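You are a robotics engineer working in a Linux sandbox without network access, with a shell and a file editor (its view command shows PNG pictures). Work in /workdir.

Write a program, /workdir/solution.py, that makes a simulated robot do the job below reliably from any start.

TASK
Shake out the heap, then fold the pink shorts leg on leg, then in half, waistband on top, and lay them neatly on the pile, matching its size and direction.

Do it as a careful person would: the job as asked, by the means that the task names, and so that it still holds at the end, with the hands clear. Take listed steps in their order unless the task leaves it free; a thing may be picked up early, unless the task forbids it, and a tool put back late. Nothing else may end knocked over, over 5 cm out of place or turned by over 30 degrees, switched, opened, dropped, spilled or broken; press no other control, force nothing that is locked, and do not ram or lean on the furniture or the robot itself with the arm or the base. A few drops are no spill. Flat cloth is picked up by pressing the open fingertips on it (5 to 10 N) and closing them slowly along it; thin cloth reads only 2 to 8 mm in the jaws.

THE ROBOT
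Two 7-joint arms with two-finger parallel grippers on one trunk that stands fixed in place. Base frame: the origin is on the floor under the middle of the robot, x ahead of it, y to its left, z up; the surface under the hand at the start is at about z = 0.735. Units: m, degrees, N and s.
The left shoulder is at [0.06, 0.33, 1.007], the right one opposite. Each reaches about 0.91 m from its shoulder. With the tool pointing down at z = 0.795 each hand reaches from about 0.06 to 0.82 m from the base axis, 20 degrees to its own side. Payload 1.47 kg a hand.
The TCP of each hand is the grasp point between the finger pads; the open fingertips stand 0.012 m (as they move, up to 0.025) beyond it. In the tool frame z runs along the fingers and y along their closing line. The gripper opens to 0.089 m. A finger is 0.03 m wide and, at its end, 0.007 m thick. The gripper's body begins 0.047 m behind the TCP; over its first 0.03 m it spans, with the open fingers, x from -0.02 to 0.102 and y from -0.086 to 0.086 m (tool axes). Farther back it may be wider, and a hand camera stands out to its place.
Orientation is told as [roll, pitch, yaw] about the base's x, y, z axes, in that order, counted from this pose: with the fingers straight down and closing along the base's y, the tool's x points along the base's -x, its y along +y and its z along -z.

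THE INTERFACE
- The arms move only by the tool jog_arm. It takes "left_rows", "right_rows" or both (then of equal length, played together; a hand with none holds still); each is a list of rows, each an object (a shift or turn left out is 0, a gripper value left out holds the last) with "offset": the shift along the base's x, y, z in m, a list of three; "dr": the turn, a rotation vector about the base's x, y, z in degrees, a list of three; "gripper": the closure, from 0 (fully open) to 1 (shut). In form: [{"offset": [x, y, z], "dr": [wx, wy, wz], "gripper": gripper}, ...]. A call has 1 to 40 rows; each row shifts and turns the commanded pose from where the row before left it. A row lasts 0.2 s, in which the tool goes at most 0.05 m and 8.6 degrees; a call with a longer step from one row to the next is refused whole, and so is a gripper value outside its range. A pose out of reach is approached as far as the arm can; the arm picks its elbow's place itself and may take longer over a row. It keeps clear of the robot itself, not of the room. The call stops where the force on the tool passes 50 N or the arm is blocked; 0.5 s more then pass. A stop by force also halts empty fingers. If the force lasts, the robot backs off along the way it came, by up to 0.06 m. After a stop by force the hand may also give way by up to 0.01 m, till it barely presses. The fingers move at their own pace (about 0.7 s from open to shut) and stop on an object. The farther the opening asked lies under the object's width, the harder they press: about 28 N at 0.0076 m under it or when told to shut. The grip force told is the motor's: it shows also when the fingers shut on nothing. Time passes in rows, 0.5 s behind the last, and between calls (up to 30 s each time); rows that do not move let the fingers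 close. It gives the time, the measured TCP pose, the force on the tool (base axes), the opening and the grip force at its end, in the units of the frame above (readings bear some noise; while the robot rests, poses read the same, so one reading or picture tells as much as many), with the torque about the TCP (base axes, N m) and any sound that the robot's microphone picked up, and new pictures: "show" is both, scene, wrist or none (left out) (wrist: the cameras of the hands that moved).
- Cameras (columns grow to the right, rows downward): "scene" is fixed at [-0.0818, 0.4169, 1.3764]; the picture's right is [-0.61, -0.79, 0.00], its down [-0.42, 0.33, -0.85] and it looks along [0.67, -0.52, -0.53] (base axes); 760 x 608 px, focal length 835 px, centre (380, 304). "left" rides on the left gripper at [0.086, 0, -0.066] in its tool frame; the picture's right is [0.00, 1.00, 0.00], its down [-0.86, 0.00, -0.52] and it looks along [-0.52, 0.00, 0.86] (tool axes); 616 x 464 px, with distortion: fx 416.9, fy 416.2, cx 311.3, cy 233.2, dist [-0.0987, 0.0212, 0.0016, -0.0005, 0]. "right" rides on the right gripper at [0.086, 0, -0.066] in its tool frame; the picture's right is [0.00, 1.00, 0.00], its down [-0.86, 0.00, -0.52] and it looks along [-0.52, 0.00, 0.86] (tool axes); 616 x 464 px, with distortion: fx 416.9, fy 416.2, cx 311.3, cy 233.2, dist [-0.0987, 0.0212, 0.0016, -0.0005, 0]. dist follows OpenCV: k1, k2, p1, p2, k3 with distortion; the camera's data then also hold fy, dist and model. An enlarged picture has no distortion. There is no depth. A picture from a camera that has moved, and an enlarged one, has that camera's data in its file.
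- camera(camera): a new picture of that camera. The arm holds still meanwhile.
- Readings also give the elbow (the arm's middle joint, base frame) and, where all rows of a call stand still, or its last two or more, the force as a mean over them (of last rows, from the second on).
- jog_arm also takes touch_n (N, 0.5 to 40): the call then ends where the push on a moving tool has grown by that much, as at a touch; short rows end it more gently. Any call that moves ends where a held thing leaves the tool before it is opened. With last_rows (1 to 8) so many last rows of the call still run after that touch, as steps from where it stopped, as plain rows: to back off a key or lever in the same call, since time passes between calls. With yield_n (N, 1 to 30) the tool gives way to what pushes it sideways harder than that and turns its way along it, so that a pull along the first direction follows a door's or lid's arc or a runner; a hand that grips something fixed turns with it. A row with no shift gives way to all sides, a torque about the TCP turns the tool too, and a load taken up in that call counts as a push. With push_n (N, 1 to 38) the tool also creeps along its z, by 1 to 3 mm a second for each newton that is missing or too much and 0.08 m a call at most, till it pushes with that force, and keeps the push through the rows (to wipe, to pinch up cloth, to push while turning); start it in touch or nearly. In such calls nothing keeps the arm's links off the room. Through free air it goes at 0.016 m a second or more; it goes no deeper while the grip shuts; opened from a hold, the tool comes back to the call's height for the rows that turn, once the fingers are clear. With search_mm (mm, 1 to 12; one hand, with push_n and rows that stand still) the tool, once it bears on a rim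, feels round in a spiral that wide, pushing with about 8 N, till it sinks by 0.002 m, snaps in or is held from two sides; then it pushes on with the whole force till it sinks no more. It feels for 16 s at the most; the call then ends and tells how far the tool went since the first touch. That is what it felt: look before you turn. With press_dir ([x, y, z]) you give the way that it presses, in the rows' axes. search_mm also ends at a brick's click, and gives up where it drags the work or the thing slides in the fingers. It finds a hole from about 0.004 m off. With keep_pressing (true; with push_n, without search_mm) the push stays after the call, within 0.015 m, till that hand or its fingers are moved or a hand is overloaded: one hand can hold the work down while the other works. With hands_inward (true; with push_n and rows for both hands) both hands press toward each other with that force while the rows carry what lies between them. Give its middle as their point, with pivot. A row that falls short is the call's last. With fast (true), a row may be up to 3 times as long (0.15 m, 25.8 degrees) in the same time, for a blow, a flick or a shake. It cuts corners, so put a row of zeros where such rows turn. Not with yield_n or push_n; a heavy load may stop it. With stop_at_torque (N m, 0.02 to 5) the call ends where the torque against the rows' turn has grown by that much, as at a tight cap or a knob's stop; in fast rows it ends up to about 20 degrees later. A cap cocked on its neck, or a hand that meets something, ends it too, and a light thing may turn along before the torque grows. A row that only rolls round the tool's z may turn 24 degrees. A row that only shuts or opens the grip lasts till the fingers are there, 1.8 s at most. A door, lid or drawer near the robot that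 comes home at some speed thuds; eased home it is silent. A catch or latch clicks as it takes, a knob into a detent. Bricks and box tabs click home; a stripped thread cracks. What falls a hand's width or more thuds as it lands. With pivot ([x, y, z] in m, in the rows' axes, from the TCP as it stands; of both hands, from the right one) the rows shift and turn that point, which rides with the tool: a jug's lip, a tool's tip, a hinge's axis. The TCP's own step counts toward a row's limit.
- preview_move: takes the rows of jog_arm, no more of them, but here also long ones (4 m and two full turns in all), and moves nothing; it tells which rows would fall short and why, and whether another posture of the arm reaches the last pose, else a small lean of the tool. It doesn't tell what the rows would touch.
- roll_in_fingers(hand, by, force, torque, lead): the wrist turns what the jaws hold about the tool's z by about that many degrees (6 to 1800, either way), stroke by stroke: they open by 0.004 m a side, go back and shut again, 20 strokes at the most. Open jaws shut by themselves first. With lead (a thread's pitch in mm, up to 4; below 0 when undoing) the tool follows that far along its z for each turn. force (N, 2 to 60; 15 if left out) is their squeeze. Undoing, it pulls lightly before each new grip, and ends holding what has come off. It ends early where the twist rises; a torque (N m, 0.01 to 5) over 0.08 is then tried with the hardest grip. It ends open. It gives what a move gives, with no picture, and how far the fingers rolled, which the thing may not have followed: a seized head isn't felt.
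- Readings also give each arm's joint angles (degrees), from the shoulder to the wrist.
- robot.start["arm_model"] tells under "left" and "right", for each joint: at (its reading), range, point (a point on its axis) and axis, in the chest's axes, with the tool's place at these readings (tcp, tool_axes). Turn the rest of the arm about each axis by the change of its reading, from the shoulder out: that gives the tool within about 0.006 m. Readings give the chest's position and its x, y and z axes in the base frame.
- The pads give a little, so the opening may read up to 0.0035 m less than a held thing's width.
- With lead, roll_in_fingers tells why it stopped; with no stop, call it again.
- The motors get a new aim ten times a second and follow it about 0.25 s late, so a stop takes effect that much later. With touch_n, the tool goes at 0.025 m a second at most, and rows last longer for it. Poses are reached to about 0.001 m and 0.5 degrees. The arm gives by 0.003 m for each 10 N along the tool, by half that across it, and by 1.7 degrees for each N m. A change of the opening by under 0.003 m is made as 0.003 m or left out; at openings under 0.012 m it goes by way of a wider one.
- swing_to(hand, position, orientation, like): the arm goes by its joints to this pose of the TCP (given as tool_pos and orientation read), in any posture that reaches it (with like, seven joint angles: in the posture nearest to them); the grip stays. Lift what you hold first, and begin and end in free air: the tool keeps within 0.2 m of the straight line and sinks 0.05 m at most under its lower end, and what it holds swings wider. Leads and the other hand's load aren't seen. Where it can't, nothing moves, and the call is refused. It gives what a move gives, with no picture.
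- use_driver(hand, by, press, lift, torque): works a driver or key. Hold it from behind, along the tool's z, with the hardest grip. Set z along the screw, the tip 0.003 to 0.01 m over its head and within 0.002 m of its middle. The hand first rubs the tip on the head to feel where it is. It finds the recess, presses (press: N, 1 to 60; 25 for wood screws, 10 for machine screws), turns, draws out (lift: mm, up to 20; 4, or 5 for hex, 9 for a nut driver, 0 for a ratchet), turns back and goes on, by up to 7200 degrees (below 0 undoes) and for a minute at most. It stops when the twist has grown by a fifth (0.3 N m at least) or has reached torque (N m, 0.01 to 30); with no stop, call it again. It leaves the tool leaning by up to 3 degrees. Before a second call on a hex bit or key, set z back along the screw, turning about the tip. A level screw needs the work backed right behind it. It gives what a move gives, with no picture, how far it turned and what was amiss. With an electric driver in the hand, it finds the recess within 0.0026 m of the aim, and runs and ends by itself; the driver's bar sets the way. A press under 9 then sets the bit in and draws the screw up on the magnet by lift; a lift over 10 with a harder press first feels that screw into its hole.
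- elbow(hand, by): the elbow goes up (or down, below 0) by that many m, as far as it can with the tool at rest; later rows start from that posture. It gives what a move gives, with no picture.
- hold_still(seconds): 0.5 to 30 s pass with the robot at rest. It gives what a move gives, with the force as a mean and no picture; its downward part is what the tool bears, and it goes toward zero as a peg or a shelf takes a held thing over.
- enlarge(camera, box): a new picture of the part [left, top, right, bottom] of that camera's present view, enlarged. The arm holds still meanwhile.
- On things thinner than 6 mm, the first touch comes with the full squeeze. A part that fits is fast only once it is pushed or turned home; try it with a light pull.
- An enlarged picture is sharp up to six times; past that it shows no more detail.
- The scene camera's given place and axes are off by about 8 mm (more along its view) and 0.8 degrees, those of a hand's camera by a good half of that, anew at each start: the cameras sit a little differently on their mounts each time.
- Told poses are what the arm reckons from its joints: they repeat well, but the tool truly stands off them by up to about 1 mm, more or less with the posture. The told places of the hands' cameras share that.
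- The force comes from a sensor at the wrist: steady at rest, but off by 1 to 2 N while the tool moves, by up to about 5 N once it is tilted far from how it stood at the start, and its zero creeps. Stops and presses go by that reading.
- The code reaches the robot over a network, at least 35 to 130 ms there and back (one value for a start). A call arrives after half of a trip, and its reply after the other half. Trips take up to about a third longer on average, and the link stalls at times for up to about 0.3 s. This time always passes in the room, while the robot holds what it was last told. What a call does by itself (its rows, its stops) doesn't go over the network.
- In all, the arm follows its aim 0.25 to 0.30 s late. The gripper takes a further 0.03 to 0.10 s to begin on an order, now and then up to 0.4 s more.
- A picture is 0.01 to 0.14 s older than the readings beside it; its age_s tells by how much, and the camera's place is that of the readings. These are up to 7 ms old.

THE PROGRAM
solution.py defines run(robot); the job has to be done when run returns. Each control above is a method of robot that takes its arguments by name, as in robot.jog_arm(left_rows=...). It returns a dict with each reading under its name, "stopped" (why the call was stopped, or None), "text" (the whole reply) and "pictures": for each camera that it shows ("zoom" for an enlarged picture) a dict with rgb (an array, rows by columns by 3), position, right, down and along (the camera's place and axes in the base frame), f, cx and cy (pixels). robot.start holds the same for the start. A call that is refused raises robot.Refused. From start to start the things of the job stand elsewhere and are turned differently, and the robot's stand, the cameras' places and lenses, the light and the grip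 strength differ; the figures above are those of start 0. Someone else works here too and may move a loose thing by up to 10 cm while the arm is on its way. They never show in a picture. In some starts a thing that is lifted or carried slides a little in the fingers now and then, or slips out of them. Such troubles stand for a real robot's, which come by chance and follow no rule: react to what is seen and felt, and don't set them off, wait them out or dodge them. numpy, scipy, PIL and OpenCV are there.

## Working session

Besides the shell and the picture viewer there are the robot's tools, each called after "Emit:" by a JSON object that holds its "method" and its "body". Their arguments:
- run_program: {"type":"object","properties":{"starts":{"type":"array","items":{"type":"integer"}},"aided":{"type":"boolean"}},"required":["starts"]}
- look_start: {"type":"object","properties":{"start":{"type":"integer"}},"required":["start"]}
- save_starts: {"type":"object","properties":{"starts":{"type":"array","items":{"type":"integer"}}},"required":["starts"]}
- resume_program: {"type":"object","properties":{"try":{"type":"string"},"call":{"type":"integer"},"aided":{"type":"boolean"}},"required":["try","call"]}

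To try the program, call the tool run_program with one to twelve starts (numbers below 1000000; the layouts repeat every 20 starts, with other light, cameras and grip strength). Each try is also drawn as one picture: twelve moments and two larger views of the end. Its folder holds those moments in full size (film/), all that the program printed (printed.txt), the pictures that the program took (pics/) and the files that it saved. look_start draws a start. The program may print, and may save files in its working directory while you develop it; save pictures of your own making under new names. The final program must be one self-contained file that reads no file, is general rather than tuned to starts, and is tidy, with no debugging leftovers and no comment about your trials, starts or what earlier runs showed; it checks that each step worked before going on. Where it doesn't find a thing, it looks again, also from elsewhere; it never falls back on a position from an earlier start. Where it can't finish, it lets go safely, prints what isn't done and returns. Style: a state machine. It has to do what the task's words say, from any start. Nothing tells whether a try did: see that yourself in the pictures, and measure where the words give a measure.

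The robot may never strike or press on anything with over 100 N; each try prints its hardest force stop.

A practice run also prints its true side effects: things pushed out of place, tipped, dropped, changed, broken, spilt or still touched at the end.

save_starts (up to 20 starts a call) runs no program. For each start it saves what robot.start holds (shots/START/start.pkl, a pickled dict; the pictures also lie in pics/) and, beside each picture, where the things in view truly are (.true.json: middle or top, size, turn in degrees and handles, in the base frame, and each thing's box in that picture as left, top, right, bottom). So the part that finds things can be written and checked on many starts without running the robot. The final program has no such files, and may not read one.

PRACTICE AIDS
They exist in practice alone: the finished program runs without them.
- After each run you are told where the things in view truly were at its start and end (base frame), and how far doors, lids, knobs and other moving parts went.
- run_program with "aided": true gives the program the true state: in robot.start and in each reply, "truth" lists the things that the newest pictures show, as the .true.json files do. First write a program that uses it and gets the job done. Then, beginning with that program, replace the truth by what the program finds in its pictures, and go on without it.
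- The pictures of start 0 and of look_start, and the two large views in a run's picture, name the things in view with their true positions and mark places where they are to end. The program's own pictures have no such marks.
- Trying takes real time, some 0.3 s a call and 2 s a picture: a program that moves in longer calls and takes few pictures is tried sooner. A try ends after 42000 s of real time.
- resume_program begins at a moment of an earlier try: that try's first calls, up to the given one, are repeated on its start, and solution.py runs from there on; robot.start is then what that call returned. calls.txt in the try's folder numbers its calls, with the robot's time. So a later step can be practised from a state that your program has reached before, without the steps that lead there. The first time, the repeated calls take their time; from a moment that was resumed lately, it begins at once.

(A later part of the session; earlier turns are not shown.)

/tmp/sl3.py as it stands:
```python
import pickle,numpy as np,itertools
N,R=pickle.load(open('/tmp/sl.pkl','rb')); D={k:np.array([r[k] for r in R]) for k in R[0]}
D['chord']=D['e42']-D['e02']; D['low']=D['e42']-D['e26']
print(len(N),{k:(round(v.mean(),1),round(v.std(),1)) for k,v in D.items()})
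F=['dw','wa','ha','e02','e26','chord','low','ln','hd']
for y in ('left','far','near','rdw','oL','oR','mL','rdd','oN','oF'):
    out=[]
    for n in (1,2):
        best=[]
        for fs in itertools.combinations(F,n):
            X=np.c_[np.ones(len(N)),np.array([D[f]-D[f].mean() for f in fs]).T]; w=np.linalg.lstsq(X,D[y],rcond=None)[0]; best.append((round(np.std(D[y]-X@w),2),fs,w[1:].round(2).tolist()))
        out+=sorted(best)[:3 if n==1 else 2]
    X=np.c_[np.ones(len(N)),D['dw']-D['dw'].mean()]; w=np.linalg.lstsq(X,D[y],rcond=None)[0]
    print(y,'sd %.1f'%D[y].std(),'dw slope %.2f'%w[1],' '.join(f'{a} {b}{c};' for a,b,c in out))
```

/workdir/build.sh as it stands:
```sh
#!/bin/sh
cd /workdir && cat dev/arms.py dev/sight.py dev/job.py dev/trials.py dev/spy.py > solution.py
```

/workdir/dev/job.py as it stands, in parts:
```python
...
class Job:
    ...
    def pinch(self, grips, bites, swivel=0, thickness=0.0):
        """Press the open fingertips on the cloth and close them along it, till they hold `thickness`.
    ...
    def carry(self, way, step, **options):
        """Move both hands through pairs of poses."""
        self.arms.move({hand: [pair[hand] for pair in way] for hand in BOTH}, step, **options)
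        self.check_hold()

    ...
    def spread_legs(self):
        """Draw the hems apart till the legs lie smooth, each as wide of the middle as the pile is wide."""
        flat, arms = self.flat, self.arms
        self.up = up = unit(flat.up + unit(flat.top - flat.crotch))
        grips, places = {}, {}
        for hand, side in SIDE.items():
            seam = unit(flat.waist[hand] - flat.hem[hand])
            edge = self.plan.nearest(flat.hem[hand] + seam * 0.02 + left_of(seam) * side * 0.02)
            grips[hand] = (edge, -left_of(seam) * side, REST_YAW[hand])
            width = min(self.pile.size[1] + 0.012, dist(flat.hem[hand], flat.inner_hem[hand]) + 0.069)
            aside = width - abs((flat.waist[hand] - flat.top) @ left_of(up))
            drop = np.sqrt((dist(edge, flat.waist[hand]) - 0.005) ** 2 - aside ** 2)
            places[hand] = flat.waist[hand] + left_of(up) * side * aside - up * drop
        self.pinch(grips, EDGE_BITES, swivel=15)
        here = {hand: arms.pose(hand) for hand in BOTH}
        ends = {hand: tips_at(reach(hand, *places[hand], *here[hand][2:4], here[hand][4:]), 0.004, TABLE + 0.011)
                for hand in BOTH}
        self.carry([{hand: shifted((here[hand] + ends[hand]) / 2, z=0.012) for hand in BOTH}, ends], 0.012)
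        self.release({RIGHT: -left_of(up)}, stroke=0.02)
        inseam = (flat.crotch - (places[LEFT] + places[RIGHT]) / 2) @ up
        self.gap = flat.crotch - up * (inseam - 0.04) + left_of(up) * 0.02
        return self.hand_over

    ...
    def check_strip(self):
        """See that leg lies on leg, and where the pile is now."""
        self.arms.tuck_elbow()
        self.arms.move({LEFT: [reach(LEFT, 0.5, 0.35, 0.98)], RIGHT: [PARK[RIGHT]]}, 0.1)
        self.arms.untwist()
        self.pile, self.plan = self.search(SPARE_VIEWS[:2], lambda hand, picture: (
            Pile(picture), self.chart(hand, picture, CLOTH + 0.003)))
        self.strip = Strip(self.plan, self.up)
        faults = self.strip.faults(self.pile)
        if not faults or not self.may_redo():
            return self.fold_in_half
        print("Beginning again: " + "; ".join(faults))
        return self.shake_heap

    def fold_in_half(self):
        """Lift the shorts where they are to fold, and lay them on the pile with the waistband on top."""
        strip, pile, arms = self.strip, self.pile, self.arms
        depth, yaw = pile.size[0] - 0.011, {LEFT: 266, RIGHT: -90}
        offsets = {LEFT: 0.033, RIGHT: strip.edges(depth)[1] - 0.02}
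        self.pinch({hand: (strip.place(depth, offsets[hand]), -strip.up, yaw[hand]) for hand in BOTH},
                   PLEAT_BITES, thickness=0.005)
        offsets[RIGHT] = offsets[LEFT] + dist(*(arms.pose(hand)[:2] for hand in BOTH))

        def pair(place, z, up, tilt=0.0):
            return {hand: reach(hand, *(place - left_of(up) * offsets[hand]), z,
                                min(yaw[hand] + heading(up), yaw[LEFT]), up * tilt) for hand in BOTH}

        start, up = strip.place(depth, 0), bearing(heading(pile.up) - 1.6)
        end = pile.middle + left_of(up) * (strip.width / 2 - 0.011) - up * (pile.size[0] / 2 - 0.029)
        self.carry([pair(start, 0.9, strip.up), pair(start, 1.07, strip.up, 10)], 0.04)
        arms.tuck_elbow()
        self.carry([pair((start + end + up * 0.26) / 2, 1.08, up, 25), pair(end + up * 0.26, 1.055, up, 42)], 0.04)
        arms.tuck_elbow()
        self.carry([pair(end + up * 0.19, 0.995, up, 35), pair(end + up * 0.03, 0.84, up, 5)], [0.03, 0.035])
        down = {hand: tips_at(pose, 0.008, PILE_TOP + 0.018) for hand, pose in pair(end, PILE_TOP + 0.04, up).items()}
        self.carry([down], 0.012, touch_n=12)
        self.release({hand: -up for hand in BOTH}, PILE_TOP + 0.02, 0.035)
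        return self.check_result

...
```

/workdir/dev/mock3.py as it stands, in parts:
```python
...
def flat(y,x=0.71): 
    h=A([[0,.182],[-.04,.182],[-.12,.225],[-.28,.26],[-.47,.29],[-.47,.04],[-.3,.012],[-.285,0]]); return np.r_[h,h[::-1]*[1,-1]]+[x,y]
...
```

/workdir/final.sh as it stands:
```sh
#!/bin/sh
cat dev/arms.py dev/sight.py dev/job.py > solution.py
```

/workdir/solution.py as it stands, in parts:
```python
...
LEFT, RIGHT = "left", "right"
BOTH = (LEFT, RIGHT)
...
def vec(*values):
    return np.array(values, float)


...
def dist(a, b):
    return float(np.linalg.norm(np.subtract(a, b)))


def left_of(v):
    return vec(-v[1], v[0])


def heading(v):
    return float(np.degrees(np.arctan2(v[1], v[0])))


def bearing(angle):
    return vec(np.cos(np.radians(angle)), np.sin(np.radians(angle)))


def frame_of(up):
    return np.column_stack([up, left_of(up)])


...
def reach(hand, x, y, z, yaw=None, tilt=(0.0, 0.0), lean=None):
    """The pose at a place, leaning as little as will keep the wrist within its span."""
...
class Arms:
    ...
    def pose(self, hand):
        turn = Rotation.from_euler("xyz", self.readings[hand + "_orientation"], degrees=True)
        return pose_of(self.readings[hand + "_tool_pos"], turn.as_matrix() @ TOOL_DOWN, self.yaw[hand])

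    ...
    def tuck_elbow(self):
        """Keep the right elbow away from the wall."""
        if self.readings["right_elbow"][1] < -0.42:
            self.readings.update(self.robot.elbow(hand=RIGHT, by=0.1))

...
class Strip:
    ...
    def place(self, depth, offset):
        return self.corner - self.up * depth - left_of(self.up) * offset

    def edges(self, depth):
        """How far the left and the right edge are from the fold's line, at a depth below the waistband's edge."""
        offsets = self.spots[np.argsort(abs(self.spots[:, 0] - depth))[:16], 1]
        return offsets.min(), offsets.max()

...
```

```bash
cd /workdir; cat /tmp/sl2.py; python3 /tmp/sl3.py
```

```text
import sys,pickle; sys.path.insert(0,'/workdir/dev')
from t_u import *
R=[]; N=[]
def meas(tag,ps,pr,rot,shift):
    pile=Pile(ps[0]); t=Strip(Plan(ps,CLOTH+0.003),vec(1,0)); P=Plan(pr,PILE_TOP+0.014); s=pile.local(P.outline); lo,hi=s.min(0),s.max(0)
    if np.ptp(s[:,1])>0.36: return
    a,c=s.T
    L=(c>hi[1]-0.035)&(abs(a)<0.095); Nr=(a<lo[0]+0.035)&(abs(c-0.015)<0.095); Fr=(a>hi[0]-0.035)&(c>0)&(c<0.125)
    la=np.polyfit(a[L],c[L],1); na=np.polyfit(c[Nr],a[Nr],1); fa=np.polyfit(c[Fr],a[Fr],1)
    d,o=t.spots.T
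    W=(d<0.03)&(o>0.025)&(o<0.15); H=(d>t.length-0.06)&(o>0.09)&(o<t.width-0.04)
    wa=np.degrees(np.polyfit(o[W],d[W],1)[0]); ha=np.degrees(np.polyfit(o[H],d[H],1)[0])
    e=lambda x:t.edges(x)[1]*1000
    R.append(dict(left=np.degrees(la[0])+rot,near=-np.degrees(na[0])+rot,far=-np.degrees(fa[0])+rot,dw=1000*(t.width-pile.size[1]),rdw=1000*(hi[1]-lo[1]-pile.size[1]),rdd=1000*(hi[0]-lo[0]-pile.size[0]),
      oL=1000*(hi[1]-pile.size[1]/2+shift),oR=1000*(-lo[1]-pile.size[1]/2-shift),oN=1000*(-lo[0]-pile.size[0]/2),oF=1000*(hi[0]-pile.size[0]/2),mL=1000*(la[1]-pile.size[1]/2+shift),
      wa=-wa,ha=-ha,e02=e(0.02),e26=e(0.26),e42=e(0.42),ln=1000*t.length,pw=1000*pile.size[1],hd=heading(pile.up),rot=rot)); N.append(tag)
for run,rot,shift in (('020',1,.013),('022',1.6,.011)):
  for d in sorted(glob.glob(f'runs/{run}_start*')):
    ss=sorted(glob.glob(d+'/my/*check_strip.view_right.png'))
    for r in sorted(glob.glob(d+'/my/*check_result.view_right.png')):
        meas(name(r),tiles([f for f in ss if f<r][-1]),tiles(r),rot,shift)
def tl2(f):
    n=int(os.path.basename(f)[:3]); d=os.path.dirname(f); return [load(f)]
for d in sorted(glob.glob('runs/021_start*')):
    last=None
    for f in views(d):
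        ps=tl(f); P=Plan(ps,CLOTH)
        if P.points[:,1].mean()>0: last=ps
        elif last: meas(name(f),last,ps,1,.013); last=None
pickle.dump((N,R),open('/tmp/sl.pkl','wb'))
38 {'left': (np.float64(3.1), np.float64(1.7)), 'near': (np.float64(1.1), np.float64(1.0)), 'far': (np.float64(3.7), np.float64(2.5)), 'dw': (np.float64(12.8), np.float64(9.7)), 'rdw': (np.float64(8.3), np.float64(10.0)), 'rdd': (np.float64(6.3), np.float64(7.5)), 'oL': (np.float64(14.5), np.float64(7.2)), 'oR': (np.float64(-6.2), np.float64(7.1)), 'oN': (np.float64(4.6), np.float64(5.8)), 'oF': (np.float64(1.7), np.float64(6.4)), 'mL': (np.float64(9.5), np.float64(7.2)), 'wa': (np.float64(0.4), np.float64(2.4)), 'ha': (np.float64(1.5), np.float64(2.8)), 'e02': (np.float64(185.3), np.float64(5.1)), 'e26': (np.float64(270.1), np.float64(6.8)), 'e42': (np.float64(312.1), np.float64(10.9)), 'ln': (np.float64(470.7), np.float64(6.5)), 'pw': (np.float64(303.2), np.float64(2.5)), 'hd': (np.float64(3.9), np.float64(8.5)), 'rot': (np.float64(1.2), np.float64(0.3)), 'chord': (np.float64(126.8), np.float64(11.3)), 'low': (np.float64(42.0), np.float64(7.4))}
left sd 1.7 dw slope 0.08 1.41 ('chord',)[0.09]; 1.53 ('dw',)[0.08]; 1.6 ('ha',)[0.23]; 1.36 ('chord', 'low')[0.13, -0.09]; 1.38 ('dw', 'e02')[0.09, -0.13];
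far sd 2.5 dw slope 0.12 2.11 ('e26',)[0.19]; 2.12 ('chord',)[0.11]; 2.21 ('dw',)[0.12]; 1.96 ('e02', 'e26')[-0.17, 0.24]; 1.98 ('chord', 'low')[0.21, -0.18];
near sd 1.0 dw slope -0.01 0.93 ('low',)[-0.03]; 0.95 ('e26',)[0.02]; 0.95 ('ha',)[-0.05]; 0.9 ('chord', 'low')[0.04, -0.08]; 0.91 ('dw', 'e26')[-0.04, 0.07];
rdw sd 10.0 dw slope 0.85 5.67 ('dw',)[0.85]; 6.57 ('chord',)[0.67]; 7.27 ('e26',)[1.02]; 5.46 ('dw', 'ha')[0.72, 0.71]; 5.59 ('dw', 'chord')[0.69, 0.16];
oL sd 7.2 dw slope 0.52 4.84 ('chord',)[0.47]; 5.14 ('dw',)[0.52]; 5.53 ('low',)[0.62]; 4.34 ('dw', 'ln')[0.5, -0.42]; 4.37 ('chord', 'ln')[0.43, -0.33];
oR sd 7.1 dw slope 0.33 5.63 ('e26',)[0.63]; 6.27 ('dw',)[0.33]; 6.47 ('ha',)[1.02]; 5.32 ('e26', 'ln')[0.57, 0.29]; 5.53 ('dw', 'ln')[0.36, 0.45];
mL sd 7.2 dw slope 0.51 4.81 ('chord',)[0.47]; 5.25 ('dw',)[0.51]; 5.67 ('low',)[0.6]; 4.46 ('chord', 'ln')[0.44, -0.28]; 4.55 ('dw', 'e02')[0.55, -0.52];
rdd sd 7.5 dw slope 0.04 6.53 ('ln',)[-0.57]; 7.0 ('wa',)[1.11]; 7.09 ('e02',)[-0.48]; 6.37 ('e02', 'ln')[-0.3, -0.5]; 6.37 ('ha', 'ln')[0.52, -0.55];
oN sd 5.8 dw slope 0.08 5.58 ('e02',)[-0.32]; 5.65 ('hd',)[0.16]; 5.72 ('chord',)[0.09]; 5.48 ('e02', 'hd')[-0.28, 0.13]; 5.48 ('ha', 'e02')[0.38, -0.35];
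oF sd 6.4 dw slope -0.03 5.6 ('ln',)[-0.46]; 5.69 ('wa',)[1.17]; 6.22 ('hd',)[-0.16]; 5.34 ('ln', 'hd')[-0.49, -0.2]; 5.41 ('wa', 'ln')[0.7, -0.32];
```

```bash
cd /workdir; cp dev/job.py old/job_022.py; cp solution.py old/final_022.py; diff old/final_021.py solution.py
python3 - <<'E'
p='/workdir/dev/job.py'; s=open(p).read()
a=s.index('    def fold_in_half(self):'); b=s.index('        arms.tuck_elbow()\n        self.carry([pair((start + end')
new='''    def fold_in_half(self):
        """Lift the shorts where they are to fold, and lay them on the pile with the waistband on top.

        The fold is slanted a little, which draws the hem's corner in where the legs lie too wide."""
        strip, pile, arms = self.strip, self.pile, self.arms
        depth, yaw = pile.size[0] - 0.011, {LEFT: 266, RIGHT: -90}
        excess = np.clip(strip.width - pile.size[1] - 0.012, -0.015, 0.025)
        start, slanted = strip.place(depth, 0), bearing(heading(strip.up) + 80 * excess)
        offsets = {LEFT: 0.033, RIGHT: strip.edges(depth)[1] - 0.02}
        self.pinch({hand: (start - left_of(slanted) * offsets[hand], -slanted, yaw[hand]) for hand in BOTH},
                   PLEAT_BITES, thickness=0.005)
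        offsets[RIGHT] = offsets[LEFT] + dist(*(arms.pose(hand)[:2] for hand in BOTH))

        def pair(place, z, up, tilt=0.0):
            return {hand: reach(hand, *(place - left_of(up) * offsets[hand]), z,
                                min(yaw[hand] + heading(up), yaw[LEFT]), up * tilt) for hand in BOTH}

        up = bearing(heading(pile.up) - 1.6)
        end = pile.middle + frame_of(up) @ vec(0.029 - pile.size[0] / 2, pile.size[1] / 2 + excess / 3 - 0.007)
        self.carry([pair(start, 0.9, slanted), pair(start, 1.07, slanted, 10)], 0.04)
'''
s=s[:a]+new+s[b:]
s=s.replace("min(self.pile.size[1] + 0.012, dist(flat.hem[hand], flat.inner_hem[hand]) + 0.069)","min(self.pile.size[1] + 0.011, dist(flat.hem[hand], flat.inner_hem[hand]) + 0.067)")
open(p,'w').write(s)
E
./build.sh; python3 dev/mock3.py 12 2>&1 | tail -20; ./final.sh; awk 'length>120' solution.py | wc -l; python3 -m pyflakes solution.py 2>&1 | head
```

```text
487a488
>         overhang = np.array([high, -low]) - self.size / 2
492c493
<             "their edges aren't over the pile's": within(np.array([high, -low]) - self.size / 2, -0.018, 0.018),
---
>             "their edges aren't over the pile's": within(overhang, [(-0.018, -0.018), (-0.018, -0.008)], 0.015),
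494c495
<             "their size isn't the pile's": within(high - low - self.size, (-0.014, -0.007), 0.025),
---
>             "their size isn't the pile's": within(high - low - self.size, (-0.014, -0.006), 0.025),
534,535c535,536
<             "the fold misses the crotch": self.edges(0.02)[1] < 0.212 and self.edges(0.36)[0] > 0.008,
<             "their width isn't the pile's": within(self.width - pile.size[1], -0.006, 0.027),
---
>             "the fold misses the crotch": self.edges(0.02)[1] < 0.212 and self.edges(0.36)[0] > 0.005,
>             "their width isn't the pile's": within(self.width - pile.size[1], -0.003, 0.035),
556,557c557,558
< TIME_LIMIT = 950
< REDO_LIMIT = 620
---
> TIME_LIMIT = 1150
> REDO_LIMIT = 650
578c579
<             except (Setback, self.arms.robot.Refused) as trouble:
---
>             except (Setback, ValueError, self.arms.robot.Refused) as trouble:
876c877
<             width = min(self.pile.size[1] + 0.01, dist(flat.hem[hand], flat.inner_hem[hand]) + 0.067)
---
>             width = min(self.pile.size[1] + 0.012, dist(flat.hem[hand], flat.inner_hem[hand]) + 0.069)
944,945c945,946
<         start, up = strip.place(depth, 0), bearing(heading(pile.up) - 1)
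<         end = pile.middle + left_of(up) * (strip.width / 2 - 0.013) - up * (pile.size[0] / 2 - 0.029)
---
>         start, up = strip.place(depth, 0), bearing(heading(pile.up) - 1.6)
>         end = pile.middle + left_of(up) * (strip.width / 2 - 0.011) - up * (pile.size[0] / 2 - 0.029)
-- take_hems 43 87.0 -> look
-- look 49 89.6 -> take_hems
-- take_hems 57 113.6 -> look
-- look 63 116.2 -> take_tip
-- take_waist 71 141.0 -> look
-- look 77 143.4 -> spread_legs
79 spread_legs arms 0.373 q4 167 145 [0.25 0.53 0.77] [0.26 0.01 0.77]
-- spread_legs 82 152.7 -> hand_over
-- hand_over 86 159.3 -> fold_legs
88 move arms 0.143 q4 82 66 [0.69 0.44 0.77] [0.32 0.3  0.77]
89 fold_legs arms 0.135 q4 83 59 [0.69 0.42 0.77] [0.31 0.32 0.77]
-- fold_legs 92 172.7 -> check_strip
swing right [ 38. -14.  -9. 118.  -2.  76.  30.]
-- check_strip 97 175.8 -> fold_in_half
101 move arms 0.192 q4 58 128 [ 0.6  -0.18  1.06] [ 0.62 -0.39  1.05]
-- fold_in_half 105 193.0 -> check_result
Beginning again: the waistband doesn't show on top
-- check_result 109 195.8 -> shake_heap
-- stand_clear 110 197.1 -> None
-- shake_heap 119 218.6 -> take_tip
0
python3.13: No module named pyflakes
```

Emit:
{"method": "run_program", "body": {"starts": [312,313,314,315,316,317,318,319,320,321,322,323]}}

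```text
start 312: the program ran to its end; ended at 825 s after 592 calls; force stops 0; side effects: none; picture: runs/023_start312/film.png
truly, at the start (base frame, m): pink pyjama shorts middle [0.527, 0.113, 0.769], its own corners (two of the hem, then the upper outer ends) [[0.571, 0.134, 0.736], [0.459, 0.145, 0.736], [0.449, 0.151, 0.761], [0.566, 0.151, 0.757]], the middle of its top edge [0.443, 0.112, 0.779], 18% lying open; folded shorts middle [0.458, -0.309, 0.759], turned -82.0 degrees; folded shorts middle [0.451, -0.306, 0.743], turned -85.0 degrees
truly, at the end (base frame, m): pink pyjama shorts middle [0.44, -0.288, 0.779], its own corners (two of the hem, then the upper outer ends) [[0.548, -0.441, 0.769], [0.497, -0.427, 0.769], [0.594, -0.328, 0.778], [0.59, -0.284, 0.773]], the middle of its top edge [0.565, -0.156, 0.783], 31% lying open
unwind
find_pile
look
shake_heap
take_tip
take_tail
look
take_waist
look
spread_legs
hand_over
fold_legs
Setback in fold_legs: the hem's corner doesn't lie between the legs
look
take_waist
look
spread_legs
hand_over
fold_legs
Setback in fold_legs: the hem's corner doesn't lie between the legs
look
take_waist
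look
take_hems
look
take_hems
look
take_tip
take_tail
look
take_hems
look
take_waist
look
spread_legs
hand_over
fold_legs
check_strip
fold_in_half
check_result
Beginning again: their edges aren't over the pile's
shake_heap
take_tip
take_tail
Setback in take_tail: stopped in row 7 (right hand): the held thing left the tool; the commanded pose is now the measured one
look
shake_heap
take_tip
Setback in take_tip: stopped in row 10 (left hand): the held thing left the tool; the commanded pose is now the measured one
look
shake_heap
take_tip
take_tail
look
take_waist
look
spread_legs
hand_over
fold_legs
check_strip
fold_in_half
check_result
stand_clear
The shorts are on the pile.

start 313: the program ran to its end; ended at 197 s after 144 calls; force stops 0; side effects: none; picture: runs/023_start313/film.png
truly, at the start (base frame, m): pink pyjama shorts middle [0.527, 0.113, 0.769], its own corners (two of the hem, then the upper outer ends) [[0.571, 0.134, 0.736], [0.458, 0.145, 0.736], [0.449, 0.151, 0.761], [0.566, 0.152, 0.757]], the middle of its top edge [0.443, 0.113, 0.779], 18% lying open; folded shorts middle [0.462, -0.252, 0.759], turned -76.0 degrees; folded shorts middle [0.455, -0.245, 0.743], turned -79.0 degrees
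truly, at the end (base frame, m): pink pyjama shorts middle [0.441, -0.237, 0.777], its own corners (two of the hem, then the upper outer ends) [[0.555, -0.377, 0.776], [0.521, -0.394, 0.769], [0.603, -0.238, 0.796], [0.601, -0.229, 0.773]], the middle of its top edge [0.556, -0.075, 0.786], 32% lying open
unwind
find_pile
look
shake_heap
take_tip
take_tail
look
take_waist
look
spread_legs
hand_over
fold_legs
check_strip
fold_in_half
check_result
stand_clear
The shorts are on the pile.

start 314: the program ran to its end; ended at 195 s after 144 calls; force stops 0; side effects: none; picture: runs/023_start314/film.png
truly, at the start (base frame, m): pink pyjama shorts middle [0.497, 0.094, 0.768], its own corners (two of the hem, then the upper outer ends) [[0.487, 0.048, 0.736], [0.616, 0.057, 0.736], [0.615, 0.162, 0.74], [0.467, 0.187, 0.737]], the middle of its top edge [0.573, 0.114, 0.736], 18% lying open; folded shorts middle [0.478, -0.278, 0.759], turned -97.0 degrees; folded shorts middle [0.472, -0.271, 0.743], turned -100.0 degrees
truly, at the end (base frame, m): pink pyjama shorts middle [0.463, -0.256, 0.778], its own corners (two of the hem, then the upper outer ends) [[0.487, -0.404, 0.768], [0.526, -0.419, 0.784], [0.605, -0.32, 0.784], [0.594, -0.318, 0.795]], the middle of its top edge [0.625, -0.149, 0.787], 30% lying open
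unwind
find_pile
look
shake_heap
take_tip
take_tail
look
take_waist
look
spread_legs
hand_over
fold_legs
check_strip
fold_in_half
check_result
stand_clear
The shorts are on the pile.

start 315: the program ran to its end; ended at 434 s after 341 calls; force stops 0; side effects: none; picture: runs/023_start315/film.png
truly, at the start (base frame, m): pink pyjama shorts middle [0.509, 0.087, 0.769], its own corners (two of the hem, then the upper outer ends) [[0.465, 0.066, 0.736], [0.577, 0.055, 0.736], [0.587, 0.049, 0.761], [0.47, 0.049, 0.757]], the middle of its top edge [0.592, 0.088, 0.779], 18% lying open; folded shorts middle [0.505, -0.232, 0.759], turned -72.0 degrees; folded shorts middle [0.494, -0.224, 0.743], turned -75.0 degrees
truly, at the end (base frame, m): pink pyjama shorts middle [0.492, -0.216, 0.778], its own corners (two of the hem, then the upper outer ends) [[0.629, -0.347, 0.759], [0.574, -0.325, 0.768], [0.634, -0.203, 0.806], [0.628, -0.193, 0.772]], the middle of its top edge [0.571, -0.061, 0.792], 30% lying open
unwind
find_pile
look
shake_heap
take_tip
take_tail
look
take_waist
look
spread_legs
hand_over
fold_legs
Setback in fold_legs: the hem's corner doesn't lie between the legs
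look
take_waist
look
spread_legs
hand_over
fold_legs
Setback in fold_legs: the hem's corner doesn't lie between the legs
look
take_waist
look
spread_legs
hand_over
fold_legs
Setback in fold_legs: the hem's corner doesn't lie between the legs
look
take_tip
take_tail
look
take_waist
look
spread_legs
hand_over
fold_legs
check_strip
fold_in_half
check_result
stand_clear
The shorts are on the pile.

start 316: the program ran to its end; ended at 187 s after 139 calls; force stops 0; side effects: none; picture: runs/023_start316/film.png
truly, at the start (base frame, m): pink pyjama shorts middle [0.509, 0.087, 0.769], its own corners (two of the hem, then the upper outer ends) [[0.465, 0.066, 0.736], [0.577, 0.055, 0.736], [0.587, 0.049, 0.761], [0.47, 0.049, 0.757]], the middle of its top edge [0.592, 0.088, 0.779], 18% lying open; folded shorts middle [0.477, -0.311, 0.759], turned -89.0 degrees; folded shorts middle [0.469, -0.313, 0.743], turned -92.0 degrees
truly, at the end (base frame, m): pink pyjama shorts middle [0.472, -0.289, 0.778], its own corners (two of the hem, then the upper outer ends) [[0.55, -0.449, 0.771], [0.587, -0.427, 0.759], [0.61, -0.33, 0.775], [0.604, -0.346, 0.779]], the middle of its top edge [0.612, -0.178, 0.795], 30% lying open
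unwind
find_pile
look
shake_heap
take_tip
take_tail
look
take_waist
look
spread_legs
hand_over
fold_legs
check_strip
fold_in_half
check_result
stand_clear
The shorts are on the pile.

start 317: the program ran to its end; ended at 599 s after 433 calls; force stops 0; side effects: none; picture: runs/023_start317/film.png
truly, at the start (base frame, m): pink pyjama shorts middle [0.509, 0.087, 0.769], its own corners (two of the hem, then the upper outer ends) [[0.465, 0.066, 0.736], [0.577, 0.055, 0.736], [0.587, 0.049, 0.761], [0.47, 0.049, 0.757]], the middle of its top edge [0.592, 0.088, 0.779], 18% lying open; folded shorts middle [0.462, -0.277, 0.759], turned -89.0 degrees; folded shorts middle [0.454, -0.28, 0.743], turned -91.0 degrees
truly, at the end (base frame, m): pink pyjama shorts middle [0.444, -0.255, 0.778], its own corners (two of the hem, then the upper outer ends) [[0.516, -0.405, 0.775], [0.48, -0.418, 0.771], [0.602, -0.297, 0.795], [0.601, -0.296, 0.775]], the middle of its top edge [0.601, -0.13, 0.78], 31% lying open
unwind
find_pile
look
shake_heap
take_tip
take_tail
look
take_waist
look
spread_legs
hand_over
fold_legs
check_strip
fold_in_half
check_result
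Beginning again: their size isn't the pile's
shake_heap
take_tip
take_tail
take_tip
take_tail
look
take_tip
take_tail
take_tip
Setback in take_tip: stopped in row 9 (left hand): the held thing left the tool; the commanded pose is now the measured one
look
shake_heap
take_tip
Setback in take_tip: stopped in row 1 (left hand): the held thing left the tool; the commanded pose is now the measured one
look
shake_heap
take_tip
take_tail
look
take_hems
look
take_waist
look
spread_legs
hand_over
fold_legs
check_strip
fold_in_half
check_result
stand_clear
The shorts are on the pile.

start 318: the program ran to its end; ended at 685 s after 465 calls; force stops 0; side effects: none; picture: runs/023_start318/film.png
truly, at the start (base frame, m): pink pyjama shorts middle [0.527, 0.113, 0.769], its own corners (two of the hem, then the upper outer ends) [[0.571, 0.134, 0.736], [0.458, 0.145, 0.736], [0.449, 0.151, 0.761], [0.566, 0.152, 0.757]], the middle of its top edge [0.443, 0.113, 0.779], 18% lying open; folded shorts middle [0.43, -0.296, 0.759], turned -83.0 degrees; folded shorts middle [0.424, -0.294, 0.743], turned -86.0 degrees
truly, at the end (base frame, m): pink pyjama shorts middle [0.411, -0.28, 0.778], its own corners (two of the hem, then the upper outer ends) [[0.511, -0.423, 0.769], [0.45, -0.43, 0.769], [0.565, -0.313, 0.801], [0.564, -0.282, 0.771]], the middle of its top edge [0.543, -0.154, 0.781], 30% lying open
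unwind
find_pile
look
shake_heap
take_tip
take_tail
look
take_waist
look
spread_legs
hand_over
fold_legs
check_strip
fold_in_half
check_result
Beginning again: their edges aren't over the pile's
shake_heap
take_tip
take_tail
take_tip
take_tail
Setback in take_tail: a pose would be out of reach
look
shake_heap
take_tip
take_tail
look
take_waist
look
spread_legs
hand_over
fold_legs
check_strip
fold_in_half
check_result
Beginning again: their edges aren't over the pile's
shake_heap
take_tip
take_tail
look
take_waist
look
spread_legs
hand_over
fold_legs
check_strip
fold_in_half
check_result
stand_clear
The shorts are on the pile.

start 319: the program ran to its end; ended at 200 s after 142 calls; force stops 0; side effects: none; picture: runs/023_start319/film.png
truly, at the start (base frame, m): pink pyjama shorts middle [0.509, 0.087, 0.769], its own corners (two of the hem, then the upper outer ends) [[0.465, 0.066, 0.736], [0.577, 0.055, 0.736], [0.587, 0.049, 0.761], [0.47, 0.049, 0.757]], the middle of its top edge [0.592, 0.088, 0.779], 18% lying open; folded shorts middle [0.461, -0.228, 0.759], turned -79.0 degrees; folded shorts middle [0.455, -0.223, 0.743], turned -81.0 degrees
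truly, at the end (base frame, m): pink pyjama shorts middle [0.444, -0.215, 0.777], its own corners (two of the hem, then the upper outer ends) [[0.511, -0.366, 0.768], [0.56, -0.36, 0.775], [0.605, -0.237, 0.783], [0.592, -0.228, 0.787]], the middle of its top edge [0.575, -0.061, 0.784], 31% lying open
unwind
find_pile
look
shake_heap
take_tip
take_tail
look
take_waist
look
spread_legs
hand_over
fold_legs
check_strip
fold_in_half
check_result
stand_clear
The shorts are on the pile.

start 320: the program ran to its end; ended at 735 s after 499 calls; force stops 0; side effects: none; picture: runs/023_start320/film.png
truly, at the start (base frame, m): pink pyjama shorts middle [0.497, 0.094, 0.768], its own corners (two of the hem, then the upper outer ends) [[0.487, 0.048, 0.736], [0.616, 0.057, 0.736], [0.615, 0.162, 0.74], [0.467, 0.187, 0.737]], the middle of its top edge [0.573, 0.114, 0.736], 18% lying open; folded shorts middle [0.432, -0.254, 0.759], turned -88.0 degrees; folded shorts middle [0.424, -0.255, 0.743], turned -90.0 degrees
truly, at the end (base frame, m): pink pyjama shorts middle [0.421, -0.254, 0.777], its own corners (two of the hem, then the upper outer ends) [[0.506, -0.408, 0.769], [0.469, -0.42, 0.767], [0.59, -0.288, 0.787], [0.585, -0.273, 0.768]], the middle of its top edge [0.572, -0.123, 0.782], 32% lying open
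unwind
find_pile
look
shake_heap
take_tip
take_tail
look
take_waist
look
spread_legs
hand_over
fold_legs
check_strip
fold_in_half
check_result
Beginning again: their size isn't the pile's
shake_heap
take_tip
take_tail
look
take_hems
look
take_waist
look
spread_legs
hand_over
fold_legs
check_strip
fold_in_half
check_result
Beginning again: their edges aren't over the pile's
shake_heap
take_tip
take_tail
look
shake_heap
take_tip
take_tail
look
take_hems
look
take_waist
look
spread_legs
hand_over
fold_legs
check_strip
fold_in_half
check_result
stand_clear
The shorts are on the pile.

start 321: the program ran to its end; ended at 557 s after 410 calls; force stops 0; side effects: none; picture: runs/023_start321/film.png
truly, at the start (base frame, m): pink pyjama shorts middle [0.509, 0.087, 0.769], its own corners (two of the hem, then the upper outer ends) [[0.465, 0.066, 0.736], [0.577, 0.055, 0.736], [0.587, 0.05, 0.761], [0.47, 0.049, 0.757]], the middle of its top edge [0.592, 0.088, 0.779], 18% lying open; folded shorts middle [0.455, -0.206, 0.759], turned -77.0 degrees; folded shorts middle [0.45, -0.201, 0.743], turned -80.0 degrees
truly, at the end (base frame, m): pink pyjama shorts middle [0.445, -0.194, 0.777], its own corners (two of the hem, then the upper outer ends) [[0.545, -0.346, 0.753], [0.564, -0.344, 0.777], [0.596, -0.201, 0.783], [0.581, -0.203, 0.794]], the middle of its top edge [0.553, -0.036, 0.792], 30% lying open
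unwind
find_pile
look
shake_heap
take_tip
take_tail
look
take_hems
look
take_waist
look
spread_legs
hand_over
fold_legs
check_strip
Beginning again: leg doesn't lie on leg
shake_heap
take_tip
take_tail
look
take_waist
look
spread_legs
hand_over
fold_legs
check_strip
fold_in_half
check_result
Beginning again: their edges aren't over the pile's
shake_heap
take_tip
take_tail
look
take_waist
look
spread_legs
hand_over
fold_legs
check_strip
fold_in_half
check_result
stand_clear
The shorts are on the pile.

start 322: the program ran to its end; ended at 680 s after 414 calls; force stops 0; side effects: none; picture: runs/023_start322/film.png
truly, at the start (base frame, m): pink pyjama shorts middle [0.509, 0.087, 0.769], its own corners (two of the hem, then the upper outer ends) [[0.465, 0.066, 0.736], [0.577, 0.055, 0.736], [0.587, 0.05, 0.761], [0.47, 0.049, 0.757]], the middle of its top edge [0.592, 0.088, 0.779], 18% lying open; folded shorts middle [0.492, -0.277, 0.759], turned -104.0 degrees; folded shorts middle [0.492, -0.266, 0.743], turned -107.0 degrees
truly, at the end (base frame, m): pink pyjama shorts middle [0.482, -0.261, 0.778], its own corners (two of the hem, then the upper outer ends) [[0.501, -0.442, 0.769], [0.525, -0.447, 0.785], [0.593, -0.351, 0.781], [0.601, -0.343, 0.796]], the middle of its top edge [0.654, -0.181, 0.788], 29% lying open
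unwind
find_pile
look
shake_heap
take_tip
take_tail
look
take_waist
look
spread_legs
hand_over
fold_legs
check_strip
fold_in_half
check_result
Beginning again: their edges aren't over the pile's; their size isn't the pile's
shake_heap
Setback in shake_heap: the fingers caught too little cloth
look
shake_heap
take_tip
take_tail
look
take_waist
Setback in take_waist: stopped in row 7 (left hand): the held thing left the tool; the commanded pose is now the measured one
look
shake_heap
take_tip
Setback in take_tip: stopped in row 10 (left hand): the held thing left the tool; the commanded pose is now the measured one
look
shake_heap
take_tip
take_tail
look
take_waist
look
spread_legs
hand_over
fold_legs
check_strip
fold_in_half
check_result
stand_clear
The shorts are on the pile.

start 323: the program ran to its end; ended at 187 s after 142 calls; force stops 0; side effects: none; picture: runs/023_start323/film.png
truly, at the start (base frame, m): pink pyjama shorts middle [0.509, 0.087, 0.769], its own corners (two of the hem, then the upper outer ends) [[0.465, 0.066, 0.736], [0.577, 0.055, 0.736], [0.587, 0.05, 0.761], [0.47, 0.049, 0.757]], the middle of its top edge [0.592, 0.088, 0.779], 18% lying open; folded shorts middle [0.485, -0.289, 0.759], turned -95.0 degrees; folded shorts middle [0.477, -0.283, 0.743], turned -97.0 degrees
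truly, at the end (base frame, m): pink pyjama shorts middle [0.473, -0.261, 0.778], its own corners (two of the hem, then the upper outer ends) [[0.511, -0.433, 0.768], [0.546, -0.426, 0.776], [0.615, -0.317, 0.78], [0.612, -0.326, 0.782]], the middle of its top edge [0.634, -0.154, 0.789], 31% lying open
unwind
find_pile
look
shake_heap
take_tip
take_tail
look
take_waist
look
spread_legs
hand_over
fold_legs
check_strip
fold_in_half
check_result
stand_clear
The shorts are on the pile.
```

```bash
cd /workdir; cp solution.py old/final_023.py; cp dev/job.py old/job_023.py; python3 dev/t_u.py last 4 runs/023_start*; cp /tmp/a.jpg /tmp/last.jpg; echo; python3 dev/t_u.py result 5 runs/023_start*
```

```text
023:312 640   RESULT size [283, 300] pile [272, 302] over far,left [2, 1] near,right [9, -2] area,crease,flap [73, 2, 15] []
023:313 163   RESULT size [291, 318] pile [274, 304] over far,left [8, 1] near,right [10, 13] area,crease,flap [77, 2, 10] []
023:314 165   RESULT size [272, 293] pile [266, 296] over far,left [-1, -3] near,right [7, 0] area,crease,flap [69, 2, 11] []
023:315 374   RESULT size [276, 319] pile [275, 307] over far,left [5, 4] near,right [-3, 7] area,crease,flap [73, 3, 11] []
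023:316 160   RESULT size [270, 310] pile [273, 304] over far,left [6, -3] near,right [-9, 8] area,crease,flap [73, 3, 9] []
023:317 476   RESULT size [292, 305] pile [272, 304] over far,left [7, -2] near,right [12, 2] area,crease,flap [75, 2, 11] []
023:318 511   RESULT size [287, 312] pile [275, 306] over far,left [-1, -5] near,right [14, 11] area,crease,flap [72, 4, 14] []
023:319 164   RESULT size [292, 316] pile [274, 306] over far,left [11, -3] near,right [7, 13] area,crease,flap [75, 3, 11] []
023:320 546   RESULT size [297, 309] pile [276, 306] over far,left [10, -7] near,right [11, 10] area,crease,flap [77, 2, 10] []
023:321 451   RESULT size [272, 311] pile [273, 305] over far,left [3, -7] near,right [-4, 13] area,crease,flap [72, 2, 11] []
023:322 452   RESULT size [270, 305] pile [270, 304] over far,left [1, -2] near,right [-1, 3] area,crease,flap [70, 2, 11] []
023:323 163   RESULT size [276, 308] pile [268, 299] over far,left [6, 3] near,right [2, 5] area,crease,flap [72, 2, 12] []

023:312 394 strip skew 2.1 len,w,dw [462, 313, 12] area,crease [117, 1] e [188, 18] []
023:312 416   RESULT size [285, 315] pile [272, 302] over far,left [9, -3] near,right [4, 16] area,crease,flap [75, 2, 16] ["their edges aren't over the pile's"]
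023:312 619 strip skew 0.7 len,w,dw [466, 309, 7] area,crease [113, 1] e [185, 18] []
023:312 640   RESULT size [283, 300] pile [272, 302] over far,left [2, 1] near,right [9, -2] area,crease,flap [73, 2, 15] []
023:313 141 strip skew 3.2 len,w,dw [464, 309, 5] area,crease [115, 0] e [187, 20] []
023:313 163   RESULT size [291, 318] pile [274, 304] over far,left [8, 1] near,right [10, 13] area,crease,flap [77, 2, 10] []
023:314 143 strip skew -0.9 len,w,dw [470, 309, 13] area,crease [113, 0] e [183, 29] []
023:314 165   RESULT size [272, 293] pile [266, 296] over far,left [-1, -3] near,right [7, 0] area,crease,flap [69, 2, 11] []
023:315 353 strip skew 4.5 len,w,dw [476, 311, 4] area,crease [114, 4] e [187, 17] []
023:315 374   RESULT size [276, 319] pile [275, 307] over far,left [5, 4] near,right [-3, 7] area,crease,flap [73, 3, 11] []
023:316 137 strip skew 1.3 len,w,dw [474, 318, 14] area,crease [120, 1] e [191, 15] []
023:316 160   RESULT size [270, 310] pile [273, 304] over far,left [6, -3] near,right [-9, 8] area,crease,flap [73, 3, 9] []
023:317 137 strip skew 5.9 len,w,dw [468, 304, -1] area,crease [114, 1] e [180, 21] []
023:317 160   RESULT size [288, 300] pile [274, 305] over far,left [9, -4] near,right [6, 0] area,crease,flap [76, 1, 10] []
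023:317 455 strip skew 1.5 len,w,dw [468, 306, 2] area,crease [111, 0] e [182, 24] []
023:317 476   RESULT size [292, 305] pile [272, 304] over far,left [7, -2] near,right [12, 2] area,crease,flap [75, 2, 11] []
023:318 142 strip skew 1.3 len,w,dw [468, 326, 21] area,crease [121, 1] e [192, 19] []
023:318 170   RESULT size [290, 318] pile [275, 305] over far,left [-4, -4] near,right [19, 17] area,crease,flap [77, 2, 10] ["their edges aren't over the pile's"]
023:318 356 strip skew 4.5 len,w,dw [463, 319, 14] area,crease [119, 1] e [189, 19] []
023:318 378   RESULT size [284, 319] pile [275, 305] over far,left [6, -4] near,right [2, 18] area,crease,flap [77, 2, 12] ["their edges aren't over the pile's"]
023:318 490 strip skew 1.2 len,w,dw [469, 308, 2] area,crease [112, 3] e [187, 11] []
023:318 511   RESULT size [287, 312] pile [275, 306] over far,left [-1, -5] near,right [14, 11] area,crease,flap [72, 4, 14] []
023:319 141 strip skew 4.7 len,w,dw [470, 312, 6] area,crease [113, 0] e [183, 22] []
023:319 164   RESULT size [292, 316] pile [274, 306] over far,left [11, -3] near,right [7, 13] area,crease,flap [75, 3, 11] []
023:320 140 strip skew 3.8 len,w,dw [469, 311, 5] area,crease [114, 2] e [178, 19] []
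023:320 163   RESULT size [304, 306] pile [278, 306] over far,left [12, 0] near,right [14, 0] area,crease,flap [78, 2, 9] ["their size isn't the pile's"]
023:320 311 strip skew 1.4 len,w,dw [465, 314, 8] area,crease [114, 1] e [178, 22] []
023:320 332   RESULT size [297, 302] pile [276, 306] over far,left [5, -2] near,right [17, -2] area,crease,flap [76, 2, 11] ["their edges aren't over the pile's"]
023:320 525 strip skew 6.6 len,w,dw [461, 309, 3] area,crease [113, 0] e [186, 24] []
023:320 546   RESULT size [297, 309] pile [276, 306] over far,left [10, -7] near,right [11, 10] area,crease,flap [77, 2, 10] []
023:321 172 strip skew 8.0 len,w,dw [476, 311, 7] area,crease [117, 1] e [188, 16] ["leg doesn't lie on leg"]
023:321 296 strip skew 1.1 len,w,dw [472, 327, 23] area,crease [120, 1] e [190, 28] []
023:321 317   RESULT size [269, 317] pile [273, 304] over far,left [3, -3] near,right [-7, 16] area,crease,flap [72, 2, 11] ["their edges aren't over the pile's"]
023:321 430 strip skew 4.9 len,w,dw [478, 327, 22] area,crease [118, 0] e [188, 32] []
023:321 451   RESULT size [272, 311] pile [273, 305] over far,left [3, -7] near,right [-4, 13] area,crease,flap [72, 2, 11] []
023:322 144 strip skew 5.6 len,w,dw [474, 315, 11] area,crease [118, 0] e [196, 23] []
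023:322 167   RESULT size [302, 328] pile [271, 304] over far,left [37, 46] near,right [-6, -22] area,crease,flap [76, 2, 12] ["their edges aren't over the pile's", "their size isn't the pile's"]
023:322 431 strip skew 2.2 len,w,dw [478, 308, 4] area,crease [115, 0] e [185, 18] []
023:322 452   RESULT size [270, 305] pile [270, 304] over far,left [1, -2] near,right [-1, 3] area,crease,flap [70, 2, 11] []
023:323 140 strip skew -0.6 len,w,dw [461, 310, 11] area,crease [114, 0] e [189, 16] []
023:323 163   RESULT size [276, 308] pile [268, 299] over far,left [6, 3] near,right [2, 5] area,crease,flap [72, 2, 12] []
```

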